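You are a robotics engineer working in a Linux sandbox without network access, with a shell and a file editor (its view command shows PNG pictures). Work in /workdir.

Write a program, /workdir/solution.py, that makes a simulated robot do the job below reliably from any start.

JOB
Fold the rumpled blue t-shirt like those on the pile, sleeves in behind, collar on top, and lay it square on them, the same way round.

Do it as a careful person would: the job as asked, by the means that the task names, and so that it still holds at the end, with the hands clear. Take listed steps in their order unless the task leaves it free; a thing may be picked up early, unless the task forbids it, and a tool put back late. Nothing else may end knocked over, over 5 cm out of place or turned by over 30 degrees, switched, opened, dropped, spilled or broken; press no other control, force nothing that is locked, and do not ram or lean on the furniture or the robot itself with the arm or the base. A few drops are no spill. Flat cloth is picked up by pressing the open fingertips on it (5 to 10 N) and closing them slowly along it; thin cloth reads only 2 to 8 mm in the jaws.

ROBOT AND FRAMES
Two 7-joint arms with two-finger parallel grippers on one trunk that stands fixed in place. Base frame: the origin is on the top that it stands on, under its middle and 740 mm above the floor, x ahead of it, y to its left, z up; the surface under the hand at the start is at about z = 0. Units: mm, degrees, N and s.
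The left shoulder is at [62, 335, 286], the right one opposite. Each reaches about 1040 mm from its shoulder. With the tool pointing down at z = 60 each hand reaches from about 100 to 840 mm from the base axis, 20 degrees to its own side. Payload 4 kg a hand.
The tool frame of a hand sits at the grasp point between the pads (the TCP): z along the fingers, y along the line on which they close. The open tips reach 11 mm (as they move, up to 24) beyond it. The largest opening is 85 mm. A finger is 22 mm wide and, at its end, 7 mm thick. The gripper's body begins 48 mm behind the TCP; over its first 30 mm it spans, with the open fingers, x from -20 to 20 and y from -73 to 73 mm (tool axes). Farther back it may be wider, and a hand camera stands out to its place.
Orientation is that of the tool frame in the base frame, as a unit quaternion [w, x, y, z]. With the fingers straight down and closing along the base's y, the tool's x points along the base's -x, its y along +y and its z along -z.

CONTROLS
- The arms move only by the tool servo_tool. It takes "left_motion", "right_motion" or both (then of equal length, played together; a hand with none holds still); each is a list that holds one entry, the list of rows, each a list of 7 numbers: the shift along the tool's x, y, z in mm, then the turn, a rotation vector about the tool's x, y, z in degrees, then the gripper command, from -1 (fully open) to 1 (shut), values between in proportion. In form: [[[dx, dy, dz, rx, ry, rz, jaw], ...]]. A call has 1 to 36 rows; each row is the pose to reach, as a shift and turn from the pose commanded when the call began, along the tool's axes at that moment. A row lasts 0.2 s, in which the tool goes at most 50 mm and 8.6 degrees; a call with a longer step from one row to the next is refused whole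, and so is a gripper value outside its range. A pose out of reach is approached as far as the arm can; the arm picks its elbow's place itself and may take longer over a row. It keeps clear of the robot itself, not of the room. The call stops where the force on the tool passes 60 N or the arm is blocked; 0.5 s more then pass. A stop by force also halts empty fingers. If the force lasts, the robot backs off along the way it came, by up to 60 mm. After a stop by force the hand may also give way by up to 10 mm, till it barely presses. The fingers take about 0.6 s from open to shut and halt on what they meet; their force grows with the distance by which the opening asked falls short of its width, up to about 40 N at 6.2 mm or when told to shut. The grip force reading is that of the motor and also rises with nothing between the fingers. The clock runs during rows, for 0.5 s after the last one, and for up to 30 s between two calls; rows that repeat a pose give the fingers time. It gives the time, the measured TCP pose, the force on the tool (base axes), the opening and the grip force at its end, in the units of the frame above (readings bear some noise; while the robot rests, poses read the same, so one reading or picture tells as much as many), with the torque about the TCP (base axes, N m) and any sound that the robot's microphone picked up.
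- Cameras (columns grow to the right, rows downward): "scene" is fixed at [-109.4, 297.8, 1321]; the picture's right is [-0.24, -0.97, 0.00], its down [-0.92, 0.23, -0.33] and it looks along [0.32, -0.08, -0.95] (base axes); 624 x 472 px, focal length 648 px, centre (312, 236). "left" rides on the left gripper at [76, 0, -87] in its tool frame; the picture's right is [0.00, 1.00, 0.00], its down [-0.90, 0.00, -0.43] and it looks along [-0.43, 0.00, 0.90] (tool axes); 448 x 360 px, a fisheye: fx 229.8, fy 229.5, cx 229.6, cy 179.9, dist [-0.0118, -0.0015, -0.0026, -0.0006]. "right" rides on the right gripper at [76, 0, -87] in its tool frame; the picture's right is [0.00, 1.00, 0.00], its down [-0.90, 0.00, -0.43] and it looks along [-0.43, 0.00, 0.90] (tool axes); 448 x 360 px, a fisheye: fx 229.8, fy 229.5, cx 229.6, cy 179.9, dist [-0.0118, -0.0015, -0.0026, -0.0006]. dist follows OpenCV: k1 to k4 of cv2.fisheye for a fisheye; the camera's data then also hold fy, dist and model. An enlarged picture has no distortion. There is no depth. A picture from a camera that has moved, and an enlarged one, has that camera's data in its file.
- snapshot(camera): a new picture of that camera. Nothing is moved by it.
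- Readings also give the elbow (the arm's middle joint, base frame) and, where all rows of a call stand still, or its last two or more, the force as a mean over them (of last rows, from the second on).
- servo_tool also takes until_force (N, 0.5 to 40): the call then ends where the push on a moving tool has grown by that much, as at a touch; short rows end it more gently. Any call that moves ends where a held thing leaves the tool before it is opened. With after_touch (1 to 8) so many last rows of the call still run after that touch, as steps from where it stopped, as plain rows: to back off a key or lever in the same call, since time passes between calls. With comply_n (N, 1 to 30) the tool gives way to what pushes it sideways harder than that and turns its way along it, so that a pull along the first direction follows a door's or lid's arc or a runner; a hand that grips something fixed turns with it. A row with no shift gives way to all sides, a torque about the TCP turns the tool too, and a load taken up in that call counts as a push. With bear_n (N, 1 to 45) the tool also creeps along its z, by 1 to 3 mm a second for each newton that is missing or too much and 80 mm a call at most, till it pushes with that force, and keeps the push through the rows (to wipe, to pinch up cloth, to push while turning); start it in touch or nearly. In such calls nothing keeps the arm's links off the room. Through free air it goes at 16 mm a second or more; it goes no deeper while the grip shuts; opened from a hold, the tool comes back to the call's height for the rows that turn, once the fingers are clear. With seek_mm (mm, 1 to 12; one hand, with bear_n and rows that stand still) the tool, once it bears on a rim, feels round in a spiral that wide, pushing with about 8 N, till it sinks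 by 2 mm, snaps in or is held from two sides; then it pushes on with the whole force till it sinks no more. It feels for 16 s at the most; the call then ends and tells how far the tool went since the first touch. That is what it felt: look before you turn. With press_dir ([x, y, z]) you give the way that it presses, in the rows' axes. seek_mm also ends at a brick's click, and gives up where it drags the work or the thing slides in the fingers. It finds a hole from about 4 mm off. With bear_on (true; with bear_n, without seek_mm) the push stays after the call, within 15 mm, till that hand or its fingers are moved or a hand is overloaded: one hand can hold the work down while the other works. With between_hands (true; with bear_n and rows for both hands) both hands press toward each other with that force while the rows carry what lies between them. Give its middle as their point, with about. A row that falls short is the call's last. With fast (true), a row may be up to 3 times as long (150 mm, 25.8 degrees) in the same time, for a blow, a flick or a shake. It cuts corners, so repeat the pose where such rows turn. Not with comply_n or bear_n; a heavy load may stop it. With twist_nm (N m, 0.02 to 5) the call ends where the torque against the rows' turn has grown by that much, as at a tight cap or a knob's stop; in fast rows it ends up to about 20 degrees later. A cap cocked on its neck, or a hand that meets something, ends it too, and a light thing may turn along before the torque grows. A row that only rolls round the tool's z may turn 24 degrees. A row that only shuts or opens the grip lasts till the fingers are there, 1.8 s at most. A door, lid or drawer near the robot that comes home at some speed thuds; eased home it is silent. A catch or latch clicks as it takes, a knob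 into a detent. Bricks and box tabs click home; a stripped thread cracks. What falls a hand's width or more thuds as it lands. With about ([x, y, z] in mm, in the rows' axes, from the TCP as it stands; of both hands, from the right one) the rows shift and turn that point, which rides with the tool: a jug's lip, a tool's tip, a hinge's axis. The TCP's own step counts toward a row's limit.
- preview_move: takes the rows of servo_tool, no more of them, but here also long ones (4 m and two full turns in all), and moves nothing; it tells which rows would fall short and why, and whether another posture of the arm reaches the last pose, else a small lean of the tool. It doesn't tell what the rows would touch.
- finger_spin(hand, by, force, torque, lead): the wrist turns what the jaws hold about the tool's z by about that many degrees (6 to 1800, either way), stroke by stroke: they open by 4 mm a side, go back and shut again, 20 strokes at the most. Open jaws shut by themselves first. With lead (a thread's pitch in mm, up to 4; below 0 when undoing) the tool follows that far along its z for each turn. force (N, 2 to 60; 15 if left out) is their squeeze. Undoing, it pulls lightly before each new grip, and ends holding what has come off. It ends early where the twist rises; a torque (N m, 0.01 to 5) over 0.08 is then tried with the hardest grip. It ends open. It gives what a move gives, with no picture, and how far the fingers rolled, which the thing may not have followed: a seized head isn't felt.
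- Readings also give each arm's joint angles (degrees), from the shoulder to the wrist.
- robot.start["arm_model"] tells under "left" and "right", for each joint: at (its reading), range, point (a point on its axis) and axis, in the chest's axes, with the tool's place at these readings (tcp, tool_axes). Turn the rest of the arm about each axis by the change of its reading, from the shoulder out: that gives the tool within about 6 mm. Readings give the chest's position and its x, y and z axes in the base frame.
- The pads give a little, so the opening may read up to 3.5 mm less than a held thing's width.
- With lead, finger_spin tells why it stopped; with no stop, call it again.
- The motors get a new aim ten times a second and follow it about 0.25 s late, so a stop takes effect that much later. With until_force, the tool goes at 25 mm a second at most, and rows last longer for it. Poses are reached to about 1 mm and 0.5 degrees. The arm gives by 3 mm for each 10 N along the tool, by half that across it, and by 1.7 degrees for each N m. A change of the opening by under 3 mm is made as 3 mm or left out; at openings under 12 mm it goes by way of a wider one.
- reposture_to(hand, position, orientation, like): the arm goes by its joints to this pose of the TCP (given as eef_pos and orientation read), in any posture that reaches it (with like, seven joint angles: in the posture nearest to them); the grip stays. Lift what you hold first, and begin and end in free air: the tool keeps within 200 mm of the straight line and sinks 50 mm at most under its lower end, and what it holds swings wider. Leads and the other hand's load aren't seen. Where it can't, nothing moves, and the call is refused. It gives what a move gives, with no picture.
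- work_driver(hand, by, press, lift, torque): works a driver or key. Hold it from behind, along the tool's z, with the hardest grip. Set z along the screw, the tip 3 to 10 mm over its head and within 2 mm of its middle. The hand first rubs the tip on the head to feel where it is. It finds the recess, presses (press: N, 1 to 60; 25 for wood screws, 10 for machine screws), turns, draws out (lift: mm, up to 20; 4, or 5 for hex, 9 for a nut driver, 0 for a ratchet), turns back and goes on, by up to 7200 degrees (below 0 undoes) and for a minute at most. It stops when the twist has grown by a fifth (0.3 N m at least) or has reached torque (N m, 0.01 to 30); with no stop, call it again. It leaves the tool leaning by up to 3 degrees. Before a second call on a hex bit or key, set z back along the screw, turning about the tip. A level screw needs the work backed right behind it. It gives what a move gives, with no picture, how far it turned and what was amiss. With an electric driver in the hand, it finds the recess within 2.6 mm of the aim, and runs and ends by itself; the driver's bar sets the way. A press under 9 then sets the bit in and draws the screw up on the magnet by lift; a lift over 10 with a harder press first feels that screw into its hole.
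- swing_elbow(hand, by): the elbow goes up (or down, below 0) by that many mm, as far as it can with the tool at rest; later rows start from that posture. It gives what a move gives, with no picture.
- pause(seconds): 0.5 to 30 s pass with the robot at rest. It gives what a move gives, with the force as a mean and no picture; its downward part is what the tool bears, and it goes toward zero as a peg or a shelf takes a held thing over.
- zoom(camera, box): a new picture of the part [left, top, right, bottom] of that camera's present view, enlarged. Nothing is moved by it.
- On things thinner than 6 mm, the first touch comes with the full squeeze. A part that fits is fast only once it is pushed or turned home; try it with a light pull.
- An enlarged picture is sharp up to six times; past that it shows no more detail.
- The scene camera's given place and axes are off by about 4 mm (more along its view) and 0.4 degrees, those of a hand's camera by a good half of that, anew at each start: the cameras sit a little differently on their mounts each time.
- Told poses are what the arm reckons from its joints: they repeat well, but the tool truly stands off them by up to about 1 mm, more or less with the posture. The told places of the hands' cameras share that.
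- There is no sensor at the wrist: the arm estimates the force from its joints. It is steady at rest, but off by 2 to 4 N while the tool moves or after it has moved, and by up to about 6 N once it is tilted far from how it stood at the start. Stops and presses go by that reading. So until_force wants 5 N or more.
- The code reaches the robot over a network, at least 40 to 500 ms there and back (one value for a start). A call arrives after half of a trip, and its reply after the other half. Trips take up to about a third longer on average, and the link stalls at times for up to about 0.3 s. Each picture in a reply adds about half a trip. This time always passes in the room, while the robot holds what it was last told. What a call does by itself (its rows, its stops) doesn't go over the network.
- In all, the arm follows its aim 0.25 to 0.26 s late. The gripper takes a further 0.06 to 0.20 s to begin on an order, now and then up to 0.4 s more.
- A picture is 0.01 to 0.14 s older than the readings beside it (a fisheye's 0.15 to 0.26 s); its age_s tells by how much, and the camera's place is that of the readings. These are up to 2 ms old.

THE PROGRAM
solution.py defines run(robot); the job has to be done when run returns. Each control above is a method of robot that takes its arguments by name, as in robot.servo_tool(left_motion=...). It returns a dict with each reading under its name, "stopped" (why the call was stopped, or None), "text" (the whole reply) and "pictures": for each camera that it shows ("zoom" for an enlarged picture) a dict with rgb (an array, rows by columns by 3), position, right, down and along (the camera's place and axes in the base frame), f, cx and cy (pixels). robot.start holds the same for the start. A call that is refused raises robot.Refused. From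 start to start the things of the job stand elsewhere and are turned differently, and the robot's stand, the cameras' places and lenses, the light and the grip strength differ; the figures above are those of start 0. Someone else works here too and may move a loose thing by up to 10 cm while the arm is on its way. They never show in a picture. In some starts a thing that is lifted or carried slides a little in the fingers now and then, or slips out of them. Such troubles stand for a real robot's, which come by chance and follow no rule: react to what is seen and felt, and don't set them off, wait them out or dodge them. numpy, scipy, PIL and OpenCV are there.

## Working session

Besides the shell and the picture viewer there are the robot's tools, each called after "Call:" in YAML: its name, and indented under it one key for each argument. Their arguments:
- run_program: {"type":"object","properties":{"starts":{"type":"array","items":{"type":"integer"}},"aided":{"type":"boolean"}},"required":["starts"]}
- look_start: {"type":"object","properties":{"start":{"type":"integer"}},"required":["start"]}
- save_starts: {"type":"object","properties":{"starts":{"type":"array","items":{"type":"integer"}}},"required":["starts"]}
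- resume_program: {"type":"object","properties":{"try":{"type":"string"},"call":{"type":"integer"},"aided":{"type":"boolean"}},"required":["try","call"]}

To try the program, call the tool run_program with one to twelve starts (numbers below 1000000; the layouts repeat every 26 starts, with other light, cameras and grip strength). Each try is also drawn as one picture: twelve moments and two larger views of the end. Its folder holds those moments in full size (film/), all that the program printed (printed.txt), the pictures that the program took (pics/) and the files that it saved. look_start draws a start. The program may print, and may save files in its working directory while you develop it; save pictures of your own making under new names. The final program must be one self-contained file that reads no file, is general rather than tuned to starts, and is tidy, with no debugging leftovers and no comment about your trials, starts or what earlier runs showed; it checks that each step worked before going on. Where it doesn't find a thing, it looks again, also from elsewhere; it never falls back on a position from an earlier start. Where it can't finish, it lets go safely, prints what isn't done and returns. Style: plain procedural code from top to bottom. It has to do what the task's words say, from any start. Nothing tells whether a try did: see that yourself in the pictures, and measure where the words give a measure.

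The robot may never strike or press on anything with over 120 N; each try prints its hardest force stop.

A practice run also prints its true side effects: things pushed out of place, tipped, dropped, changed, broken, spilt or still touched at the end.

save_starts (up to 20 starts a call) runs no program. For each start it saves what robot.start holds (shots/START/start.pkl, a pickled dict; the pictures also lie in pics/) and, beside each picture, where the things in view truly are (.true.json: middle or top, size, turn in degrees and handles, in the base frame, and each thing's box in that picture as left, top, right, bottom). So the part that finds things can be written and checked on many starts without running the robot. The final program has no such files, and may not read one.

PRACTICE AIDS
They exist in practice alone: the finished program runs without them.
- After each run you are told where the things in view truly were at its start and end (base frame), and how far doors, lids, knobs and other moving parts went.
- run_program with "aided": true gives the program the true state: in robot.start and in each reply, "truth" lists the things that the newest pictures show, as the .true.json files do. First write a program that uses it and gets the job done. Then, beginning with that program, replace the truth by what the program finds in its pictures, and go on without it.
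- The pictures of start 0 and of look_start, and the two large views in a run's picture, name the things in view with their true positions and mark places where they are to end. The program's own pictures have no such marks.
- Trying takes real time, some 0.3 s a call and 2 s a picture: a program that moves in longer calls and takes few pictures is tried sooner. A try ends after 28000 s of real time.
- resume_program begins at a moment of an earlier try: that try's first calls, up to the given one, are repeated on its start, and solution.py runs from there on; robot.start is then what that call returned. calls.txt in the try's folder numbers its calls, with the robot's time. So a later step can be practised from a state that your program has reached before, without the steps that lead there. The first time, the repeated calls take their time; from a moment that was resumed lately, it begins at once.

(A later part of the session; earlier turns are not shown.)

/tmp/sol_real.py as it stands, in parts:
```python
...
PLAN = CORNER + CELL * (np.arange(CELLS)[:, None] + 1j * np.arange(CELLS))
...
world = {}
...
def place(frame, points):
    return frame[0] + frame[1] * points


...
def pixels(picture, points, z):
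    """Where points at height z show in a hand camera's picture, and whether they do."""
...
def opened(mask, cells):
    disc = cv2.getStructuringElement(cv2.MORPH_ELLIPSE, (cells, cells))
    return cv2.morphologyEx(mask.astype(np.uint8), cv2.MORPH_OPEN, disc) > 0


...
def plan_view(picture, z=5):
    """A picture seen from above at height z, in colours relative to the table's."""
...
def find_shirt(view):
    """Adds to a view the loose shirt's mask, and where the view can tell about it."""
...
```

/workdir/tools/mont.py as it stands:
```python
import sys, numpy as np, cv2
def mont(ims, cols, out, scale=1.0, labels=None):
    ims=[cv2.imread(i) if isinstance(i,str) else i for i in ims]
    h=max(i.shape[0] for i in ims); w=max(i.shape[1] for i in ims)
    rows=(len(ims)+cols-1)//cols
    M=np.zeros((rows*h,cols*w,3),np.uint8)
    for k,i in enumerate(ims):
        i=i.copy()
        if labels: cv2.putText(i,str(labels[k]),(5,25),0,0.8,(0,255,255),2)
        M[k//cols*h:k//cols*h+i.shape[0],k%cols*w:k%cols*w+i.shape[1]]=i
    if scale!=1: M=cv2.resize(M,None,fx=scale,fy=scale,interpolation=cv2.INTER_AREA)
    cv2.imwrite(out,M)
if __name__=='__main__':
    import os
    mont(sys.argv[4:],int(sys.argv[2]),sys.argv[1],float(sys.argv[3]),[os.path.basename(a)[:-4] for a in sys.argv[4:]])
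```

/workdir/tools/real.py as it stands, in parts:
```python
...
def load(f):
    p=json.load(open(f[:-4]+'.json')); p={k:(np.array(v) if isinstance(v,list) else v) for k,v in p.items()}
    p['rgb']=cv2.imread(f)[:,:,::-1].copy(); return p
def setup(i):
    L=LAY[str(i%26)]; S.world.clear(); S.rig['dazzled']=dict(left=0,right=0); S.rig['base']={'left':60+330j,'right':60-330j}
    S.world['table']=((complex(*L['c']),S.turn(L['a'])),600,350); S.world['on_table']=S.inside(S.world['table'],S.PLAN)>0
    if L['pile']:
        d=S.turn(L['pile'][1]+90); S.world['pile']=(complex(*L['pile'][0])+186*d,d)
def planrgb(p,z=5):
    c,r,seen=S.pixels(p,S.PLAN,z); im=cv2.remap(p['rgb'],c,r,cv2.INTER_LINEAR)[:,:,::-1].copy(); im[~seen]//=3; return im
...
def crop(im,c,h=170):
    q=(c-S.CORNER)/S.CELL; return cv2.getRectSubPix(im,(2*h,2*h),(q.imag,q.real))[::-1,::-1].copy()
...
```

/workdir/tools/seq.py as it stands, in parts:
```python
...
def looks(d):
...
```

View /workdir/view/a.png

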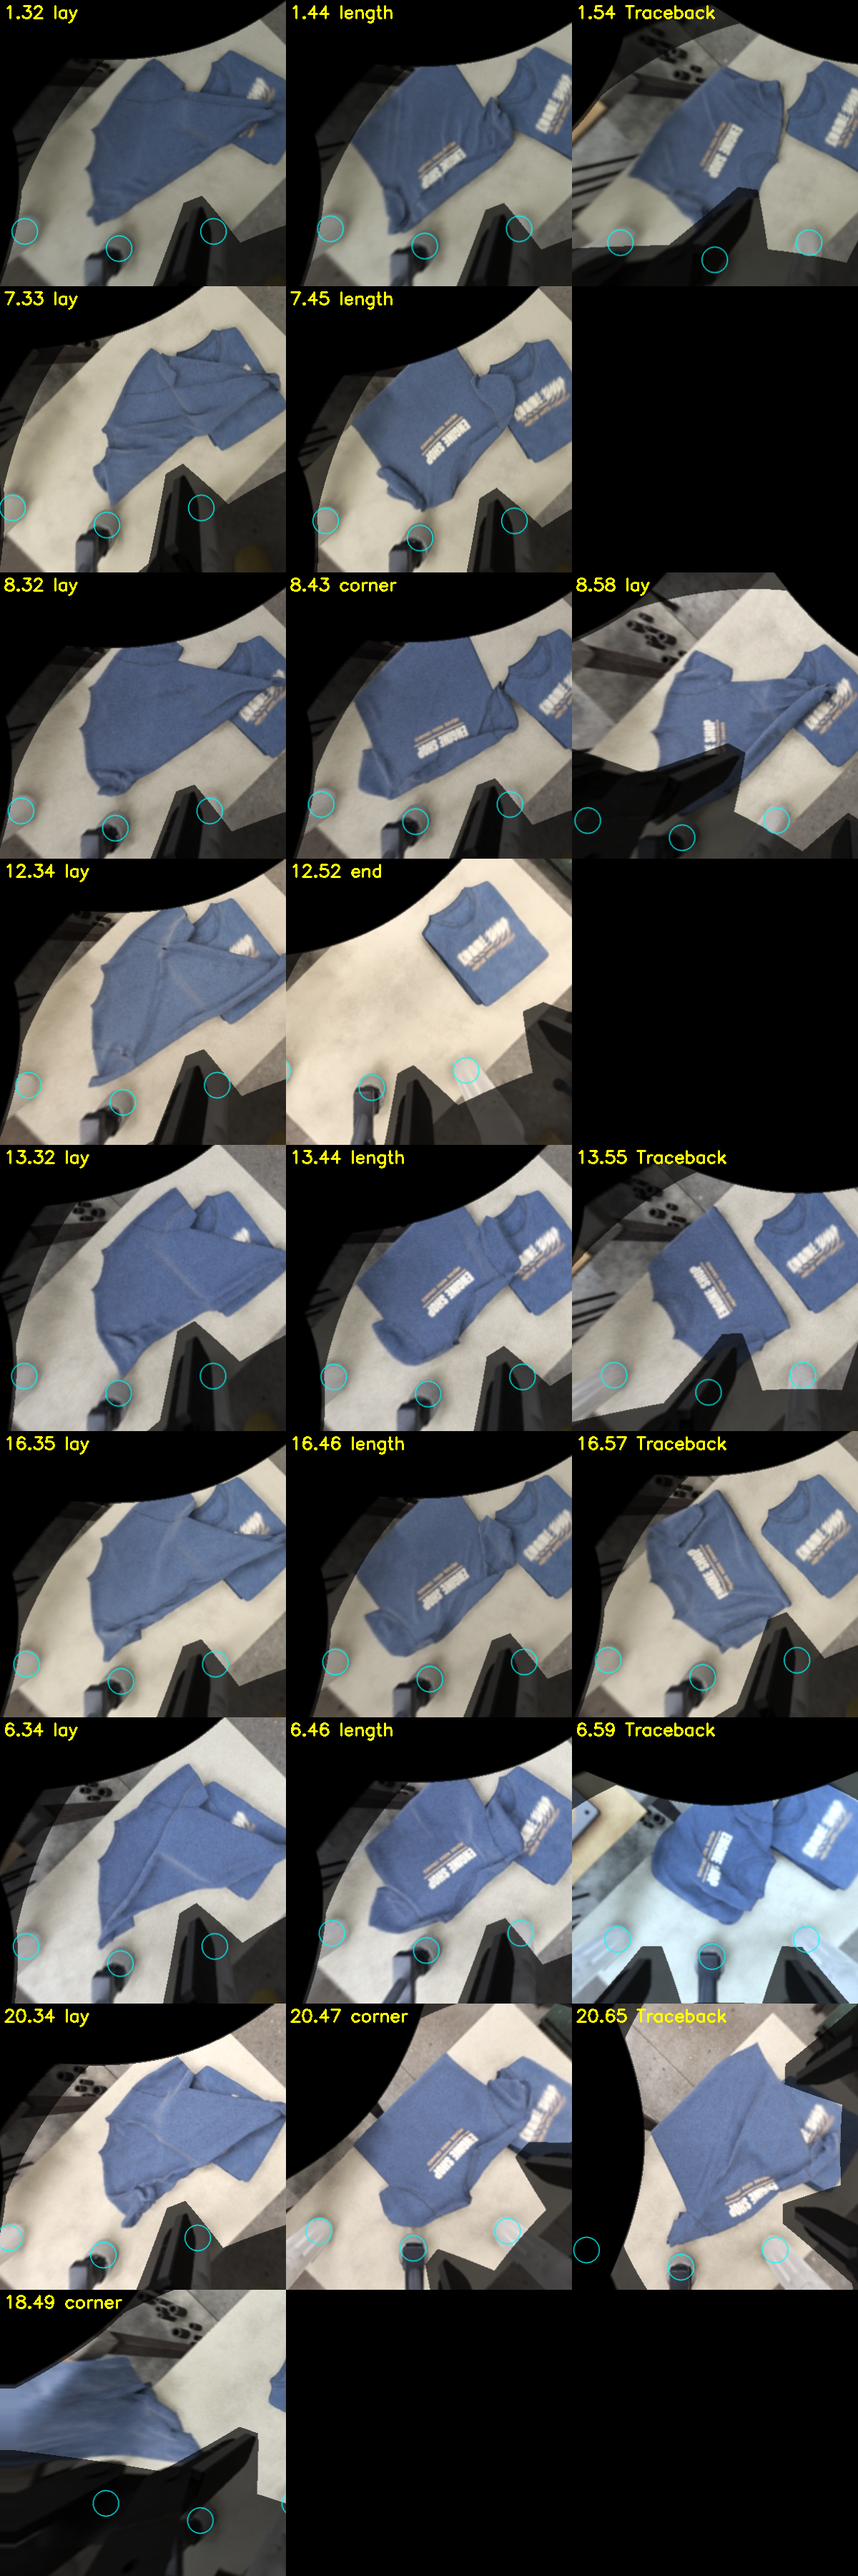

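```bash
cd /workdir; for i in 7 8 6 18 12; do echo == $i; grep -B2 -A0 -E "^ +[0-9]+ t.*(passed its limit|left the tool)" runs/011_start$i/log.txt | sed 's/stopped in row.*measured one//' | cut -c1-210; done; for i in 13 16 8 20 1; do echo == $i;  grep -E "^(print|yoke|expected)" runs/011_start$i/log.txt | cut -c1-150; done; grep -h -E "^(table|pile|weigh)" runs/011_start{18,7,12}/log.txt
```

```text
== 7
  53 t 140.1 real 2697  l[68,-123,496] f[0,1,1] o4.2 J[64,21,-47,51,18,105,-73] r[442,-324,499] f[1,0,0] o3.4 J[-1,8,-2,63,0,104,-29]
  54 snap scene
  55 t 146.5 real 2788  l[288,291,87] f[0,0,1] o31.2 J[-16,21,-28,138,16,28,3] r[655,89,68] f[0,0,-1] o36.5 J[34,70,-5,29,5,77,-64]
--
  56 t 149.4 real 2802  l[289,292,86] f[0,-1,0] o31.2 J[-16,21,-28,138,17,27,3] r[654,88,260] f[3,2,2] o50.5 J[34,55,-5,29,4,83,-64]
   OFF right [2,1,37] 2.6 []
  57 t 151.4 real 2806  l[288,288,87] f[0,1,0] o50.2 J[-24,23,-32,137,12,29,12] r[654,89,260] f[4,-1,0] o50.5 J[34,55,-5,29,4,83,-64]
== 8
  66 snap scene
run 480
  67 t 190.6 real 3020  l[306,273,87] f[3,0,-12] o36.5 J[-10,22,-22,135,8,29,24] r[673,-3,112] f[1,0,6] o36.5 J[27,65,-3,33,3,81,-72]
--
   OFF right [319,497,-312] 12.7 ['']
TROUBLE 
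  68 t 193.1 real 3028  l[302,272,89] f[-1,-1,-1] o45.2 J[-14,24,-24,133,5,33,29] r[671,-4,105] f[2,-1,3] o36.5 J[27,65,-3,33,3,81,-72]
== 6
  53 t 157.2 real 2721  l[182,-176,498] f[1,-1,-2] o4.0 J[64,26,-29,40,15,104,-59] r[455,-303,498] f[-2,1,-1] o3.6 J[43,12,54,62,-11,105,-19]
  54 snap scene
  55 t 162.8 real 2791  l[341,176,109] f[0,-1,0] o4.0 J[13,22,-19,126,12,34,-17] r[618,61,118] f[-2,1,9] o3.2 J[40,61,18,42,-16,78,-53]
== 18
taut 756 from 646, grips 2
  40 snap scene
  41 t 108.4 real 2164  l[349,589,194] f[0,-6,10] o7.2 J[-19,17,33,112,-16,51,44] r[167,-151,164] f[2,4,-1] o4.4 J[15,2,-45,137,2,42,-27]
--
corner left [555,155]
  53 t 130.9 real 2383  l[354,500,424] f[1,-1,0] o85.2 J[-29,4,2,81,0,95,1] r[354,-500,424] f[2,0,1] o84.8 J[-30,4,0,81,0,95,1]
  54 t 133.8 real 2407  l[575,167,145] f[-2,0,7] o68.0 J[8,39,-19,84,18,57,18] r[355,-500,424] f[2,0,2] o84.8 J[-30,4,0,81,0,95,0]
   OFF left [20,12,118] 4.1 ['']
TROUBLE 
  55 t 140.3 real 2521  l[575,168,212] f[0,-2,2] o52.0 J[7,35,-20,77,15,67,20] r[355,-500,424] f[2,0,2] o84.8 J[-30,4,0,81,0,95,0]
== 12
  43 snap scene
run 480
  44 t 111.7 real 2120  l[438,351,446] f[2,2,0] o0.0 J[22,10,32,72,-5,100,53] r[764,-18,441] f[0,0,-1] o2.7 J[23,43,-3,30,2,71,-69]
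== 13
yoke [175,-204]@-84.2 miss 10.4 next 11.7 filled 0.93 dip 4 chord 99 [[-39,-110],[-32,112]] 0
yoke [430,69]@76.3 miss 2.5 next 8.5 filled 1.00 dip 16 chord 134 [[-40,-130],[-24,136]] 0
yoke [219,-127]@-127.1 miss 11.0 next 13.3 filled 1.00 dip 8 chord 106 [[-28,-122],[2,128]] [-133,78]
print [352,-78]@-138.1 1192 [-20,19] [-103,97] -0.26
expected flat [212,-198]@-137.0 None ('[-9,1]', np.float64(-1.1))
print [346,-11]@121.5 1384 [-28,22] [-111,93] 0.26
yoke [263,149]@118.8 miss 1.9 next 9.0 filled 1.00 dip 18 chord 147 [[-25,-143],[-30,138]] [-190,-3]
yoke [263,149]@118.8 miss 1.9 next 9.0 filled 1.00 dip 18 chord 147 [[-25,-143],[-30,138]] [-190,-3]
print [346,-11]@121.5 1384 [-28,22] [-111,93] 0.26
expected doubled [276,134]@122.5 ('[20,3]', np.float64(-3.7)) None
== 16
yoke [8,-153]@-169.6 miss 11.7 next 12.0 filled 0.98 dip 8 chord 87 [[-51,-93],[-52,91]] 0
yoke [428,85]@71.3 miss 2.8 next 10.1 filled 1.00 dip 16 chord 139 [[-35,-134],[-31,136]] 0
yoke [632,-45]@2.9 miss 11.8 next 12.0 filled 1.00 dip 0 chord 129 [[-63,-104],[-47,123]] [-305,15]
print [316,-55]@-141.8 1117 [-19,19] [-99,93] -0.23
expected flat [178,-186]@-142.0 None ('[-14,-20]', np.float64(0.2))
yoke [277,132]@121.9 miss 1.2 next 9.9 filled 1.00 dip 18 chord 146 [[-28,-141],[-30,140]] [-186,5]
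print [362,-22]@121.4 1253 [-26,21] [-103,96] 0.24
expected doubled [294,104]@121.5 ('[32,0]', np.float64(0.4)) None
== 8
yoke [98,-102]@-173.2 miss 12.3 next 12.5 filled 0.98 dip 8 chord 89 [[-53,-95],[-56,89]] 0
yoke [417,100]@77.4 miss 2.4 next 8.8 filled 1.00 dip 15 chord 140 [[-33,-136],[-31,137]] 0
yoke [113,20]@-153.3 miss 12.3 next 12.4 filled 1.00 dip 2 chord 135 [[-48,-124],[3,142]] [-113,176]
print [284,-92]@-153.0 1256 [-44,23] [-97,94] -0.25
expected flat [128,-196]@-152.0 None None
print [363,-97]@93.5 588 [-21,19] [-48,55] 0.16
yoke [432,71]@70.2 miss 7.4 next 10.9 filled 1.00 dip 8 chord 125 [[-7,-137],[-44,121]] [-189,3]
yoke [432,71]@70.2 miss 7.4 next 10.9 filled 1.00 dip 8 chord 125 [[-7,-137],[-44,121]] [-189,3]
print [363,-97]@93.5 588 [-21,19] [-48,55] 0.16
== 20
yoke [193,-199]@-69.2 miss 10.4 next 12.6 filled 0.93 dip 4 chord 97 [[-36,-109],[-32,112]] [-146,63]
yoke [420,-5]@77.7 miss 2.6 next 8.8 filled 1.00 dip 17 chord 124 [[-37,-127],[-29,130]] 0
print [329,-144]@-132.4 1298 [-41,24] [-97,86] -0.20
yoke [415,141]@49.6 miss 13.6 next 14.1 filled 0.96 dip -1 chord 146 [[-6,-148],[-71,93]] [-259,-123]
yoke [221,-224]@-116.8 miss 9.6 next 13.2 filled 1.00 dip 14 chord 151 [[-50,-132],[20,148]] [-132,60]
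print [328,-141]@-133.1 1352 [-43,24] [-99,97] -0.21
expected flat [196,-254]@-134.5 None None
print [237,-231]@-143.0 1173 [-43,24] [-85,94] -0.09
yoke [523,45]@46.9 miss 12.9 next 13.0 filled 1.00 dip -1 chord 147 [[-4,-148],[-67,104]] [-389,15]
yoke [749,-205]@25.6 miss 10.9 next 11.2 filled 0.93 dip -1 chord 127 [[-74,-70],[-22,135]] 0
== 1
yoke [61,-158]@-162.2 miss 11.1 next 11.4 filled 0.91 dip 7 chord 100 [[-45,-107],[-58,89]] 0
yoke [345,98]@80.4 miss 2.3 next 6.2 filled 1.00 dip 18 chord 133 [[-34,-132],[-30,134]] 0
yoke [627,-45]@2.3 miss 12.6 next 13.2 filled 1.00 dip 0 chord 119 [[-62,-100],[-46,118]] [-343,4]
print [272,-62]@-140.8 1115 [-22,19] [-93,92] -0.24
expected flat [138,-162]@-148.5 None ('[7,8]', np.float64(7.7))
print [381,-34]@-118.2 1297 [-22,21] [-99,97] -0.24
yoke [295,-184]@-122.8 miss 8.7 next 12.3 filled 1.00 dip 7 chord 113 [[-65,-91],[-32,122]] [-187,-8]
print [381,-34]@-118.2 1297 [-22,21] [-99,97] -0.24
expected opened [284,-156]@-119.5 None ('[22,27]', np.float64(1.3))
table [396,163]@45.0 (np.float64(640.0), np.float64(760.0))
pile [469,-444]@61.8 miss 4.3 0.28
weighed left {1: np.float64(6.779026243998106), -1: np.float64(0.0)} {1: np.float64(3.389513121999053), -1: np.float64(0.0)}
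pile [470,-439]@61.4 miss 4.3 0.27
table [304,-148]@45.0 (np.float64(345.0), np.float64(605.0))
pile [495,-410]@33.9 miss 4.1 0.28
weighed left {1: np.float64(22.169958831036343), -1: np.float64(169.79676750999926)} {1: np.float64(332.5200048442593), -1: np.float64(109.0904072451493)}
pile [497,-408]@33.9 miss 4.3 0.28
table [348,-192]@46.5 (np.float64(355.0), np.float64(680.0))
pile [510,-371]@40.0 miss 3.2 0.29
pile [506,-366]@39.6 miss 3.5 0.28
weighed left {1: np.float64(87.48268639895198), -1: np.float64(223.16052955847567)} {1: np.float64(413.0267790676908), -1: np.float64(180.7618281891244)}
```

View /workdir/runs/011_start12/film.png

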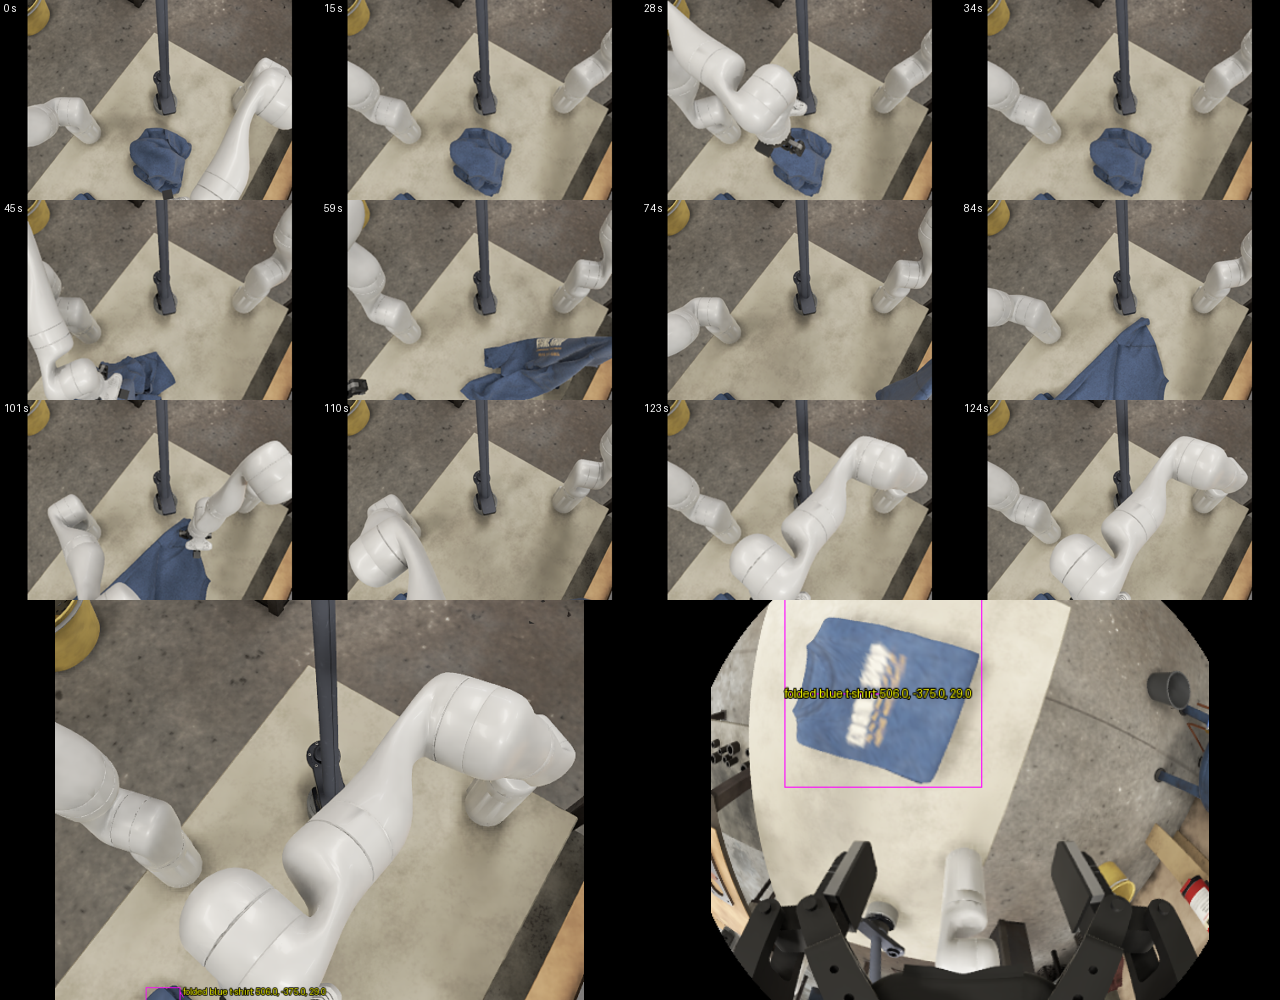

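```bash
cd /workdir; python3 - <<'E'
import sys; sys.path[:0]=['/workdir/tools']
from real import *
ims=[];lab=[]
G=(1100-3.5*np.arange(520))[:,None]+1j*(1000-3.5*np.arange(560))
q=lambda z:np.int32(np.c_[(1000-np.imag(z))/3.5,(1100-np.real(z))/3.5])
for r,i,k in(('011',1,('left',1)),('011',2,('right',1)),('010',9,('right',1)),('010',24,('left',1)),('010',5,('left',1)),('011',6,('left',1))):
  for src in ('hand','scene'):
    f=sorted(glob.glob(f'runs/{r}_start{i}/pics/*_{k[0]}.png'))[k[1]] if src=='hand' else f'runs/{r}_start{i}/pics/000_scene.png'
    p=load(f); setup(i)
    if src=='hand': c,rr,seen=S.pixels(p,G,160)
    else:
        o=np.stack([G.real,G.imag,G.real*0+160],-1)-p['position']; d=o@p['along']; c=np.float32(p['cx']+p['f']*(o@p['right'])/d); rr=np.float32(p['cy']+p['f']*(o@p['down'])/d)
    im=cv2.remap(p['rgb'][...,::-1].copy(),c,rr,cv2.INTER_LINEAR)
    cv2.polylines(im,[q(S.place(S.world['table'][0],np.array([600+350j,600-350j,-600-350j,-600+350j])))],True,(0,255,255))
    for b in(0,60+330j,60-330j): cv2.circle(im,q(b)[0].tolist(),12,(255,255,0))
    ims.append(im); lab.append(f'{i} {src}')
mont(ims,4,'view/a.png',0.85,lab)
E
```

```text
(no output)
```

View /workdir/view/a.png

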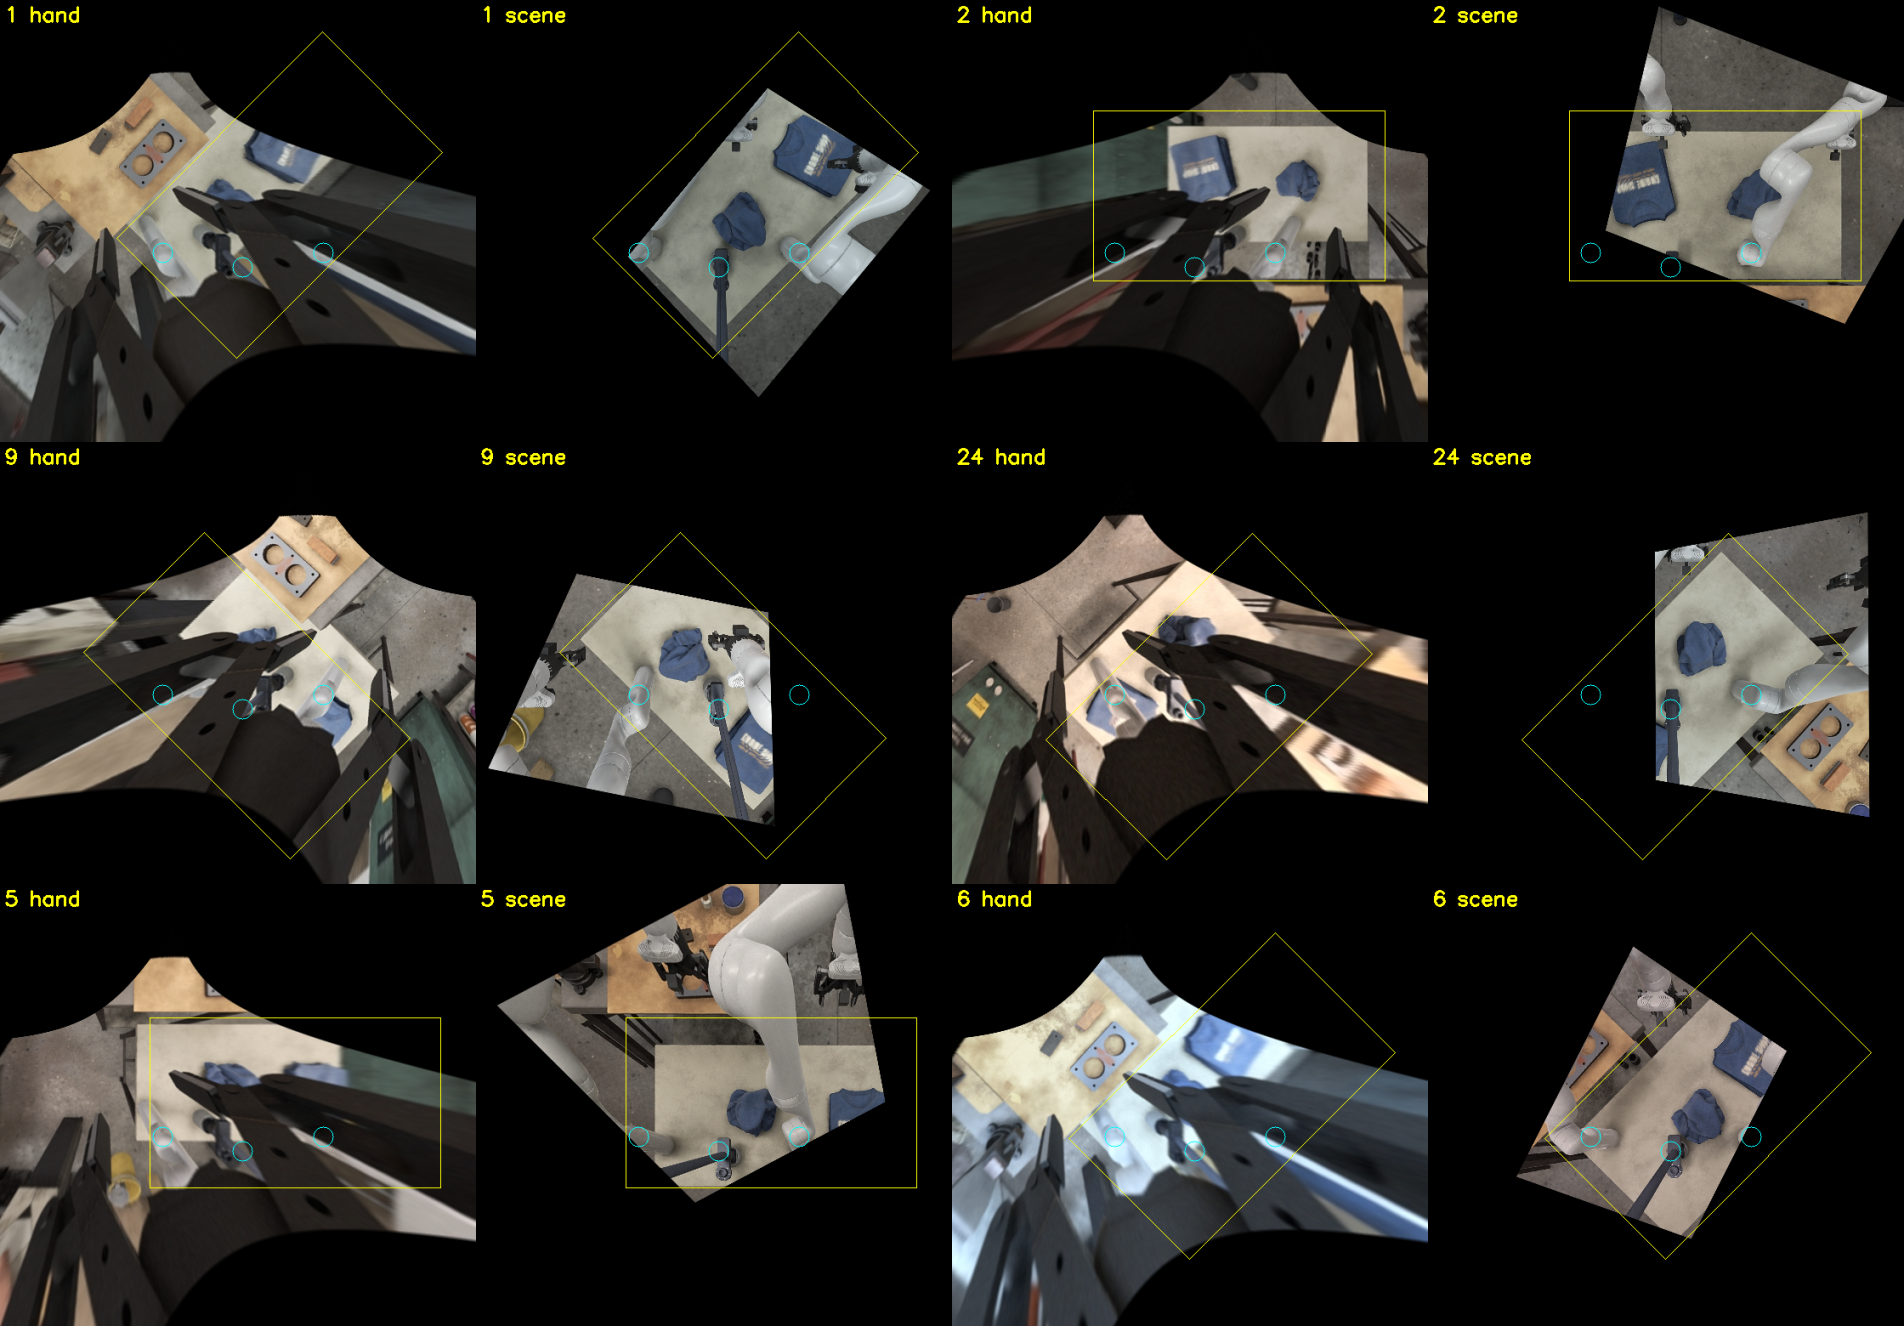

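```bash
cd /workdir; grep -B8 "left the tool" runs/011_start12/log.txt | head -9 | cut -c1-170; grep -h -A1 "^lay flat" runs/011*/log.txt | grep -o " o[0-9.]*" | tr -d '\n'; echo; python3 - <<'E'
import sys; sys.path[:0]=['/workdir/tools']
from seq import *
ims=[];lab=[]
for f in sorted(glob.glob('runs/011_start18/pics/*_left.png'))[1:9:2]+sorted(glob.glob('runs/011_start18/pics/*_right.png'))[1:5]:
    ims.append(cv2.imread(f)); lab.append(f[-14:])
for i,k in((13,2),(16,2),(8,1),(20,1)):
    f=looks(f'/workdir/runs/011_start{i}')[k+1][0]; p=load(f); setup(i); v=S.find_shirt(S.plan_view(p)); c=S.PLAN[S.opened(v['print']&v['shirt'],3)].mean()
    im=np.vstack([np.hstack([crop(planrgb(p),c,56),crop(np.uint8(np.clip(v['blue']*200,0,255)),c,56)[...,None].repeat(3,2)]),np.hstack([crop(np.uint8(np.clip(v['red']*200,0,255)),c,56)[...,None].repeat(3,2),crop(np.uint8(255*((v['blue']>.82)&(v['red']>.75))),c,56)[...,None].repeat(3,2)])])
    ims.append(cv2.resize(im,None,fx=2,fy=2)); lab.append(i)
mont(ims,4,'view/a.png',1,lab)
E
```

```text
   OFF right [1,-1,-5] 0.5 []
  41 t 106.3 real 1999 stopped in row 8 (right hand): the force on the tool changed by as much as was asked; the commanded pose now lies on the row's line, as far along a
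   OFF left [7,-3,-3] 0.5 ["stopped in row 8 (right hand): the force on the tool changed by as much as was asked; the commanded pose now lies on the row's line, as far al
   OFF right [-6,3,0] 0.9 ["stopped in row 8 (right hand): the force on the tool changed by as much as was asked; the commanded pose now lies on the row's line, as far al
taut 496 from 445, grips 437
  42 t 109.6 real 2062  l[446,370,709] f[3,0,-1] o2.4 J[23,0,30,38,0,104,51] r[777,1,698] f[-3,2,-2] o2.7 J[24,32,-4,28,4,48,-70]
  43 snap scene
run 480
  44 t 111.7 real 2120 stopped in row 8 (left hand): the held thing left the tool; the commanded pose is now the measured one l[438,351,446] f[2,2,0] o0.0 J[22,10,32,72,-
 o44.0 o44.5 o44.5 o43.9 o43.5 o44.9 o44.0 o44.8 o44.5 o43.9 o43.7 o44.0 o44.6 o44.6 o44.0 o44.0 o43.9 o43.9 o44.1 o44.5 o44.5 o44.1 o44.1 o44.5
```

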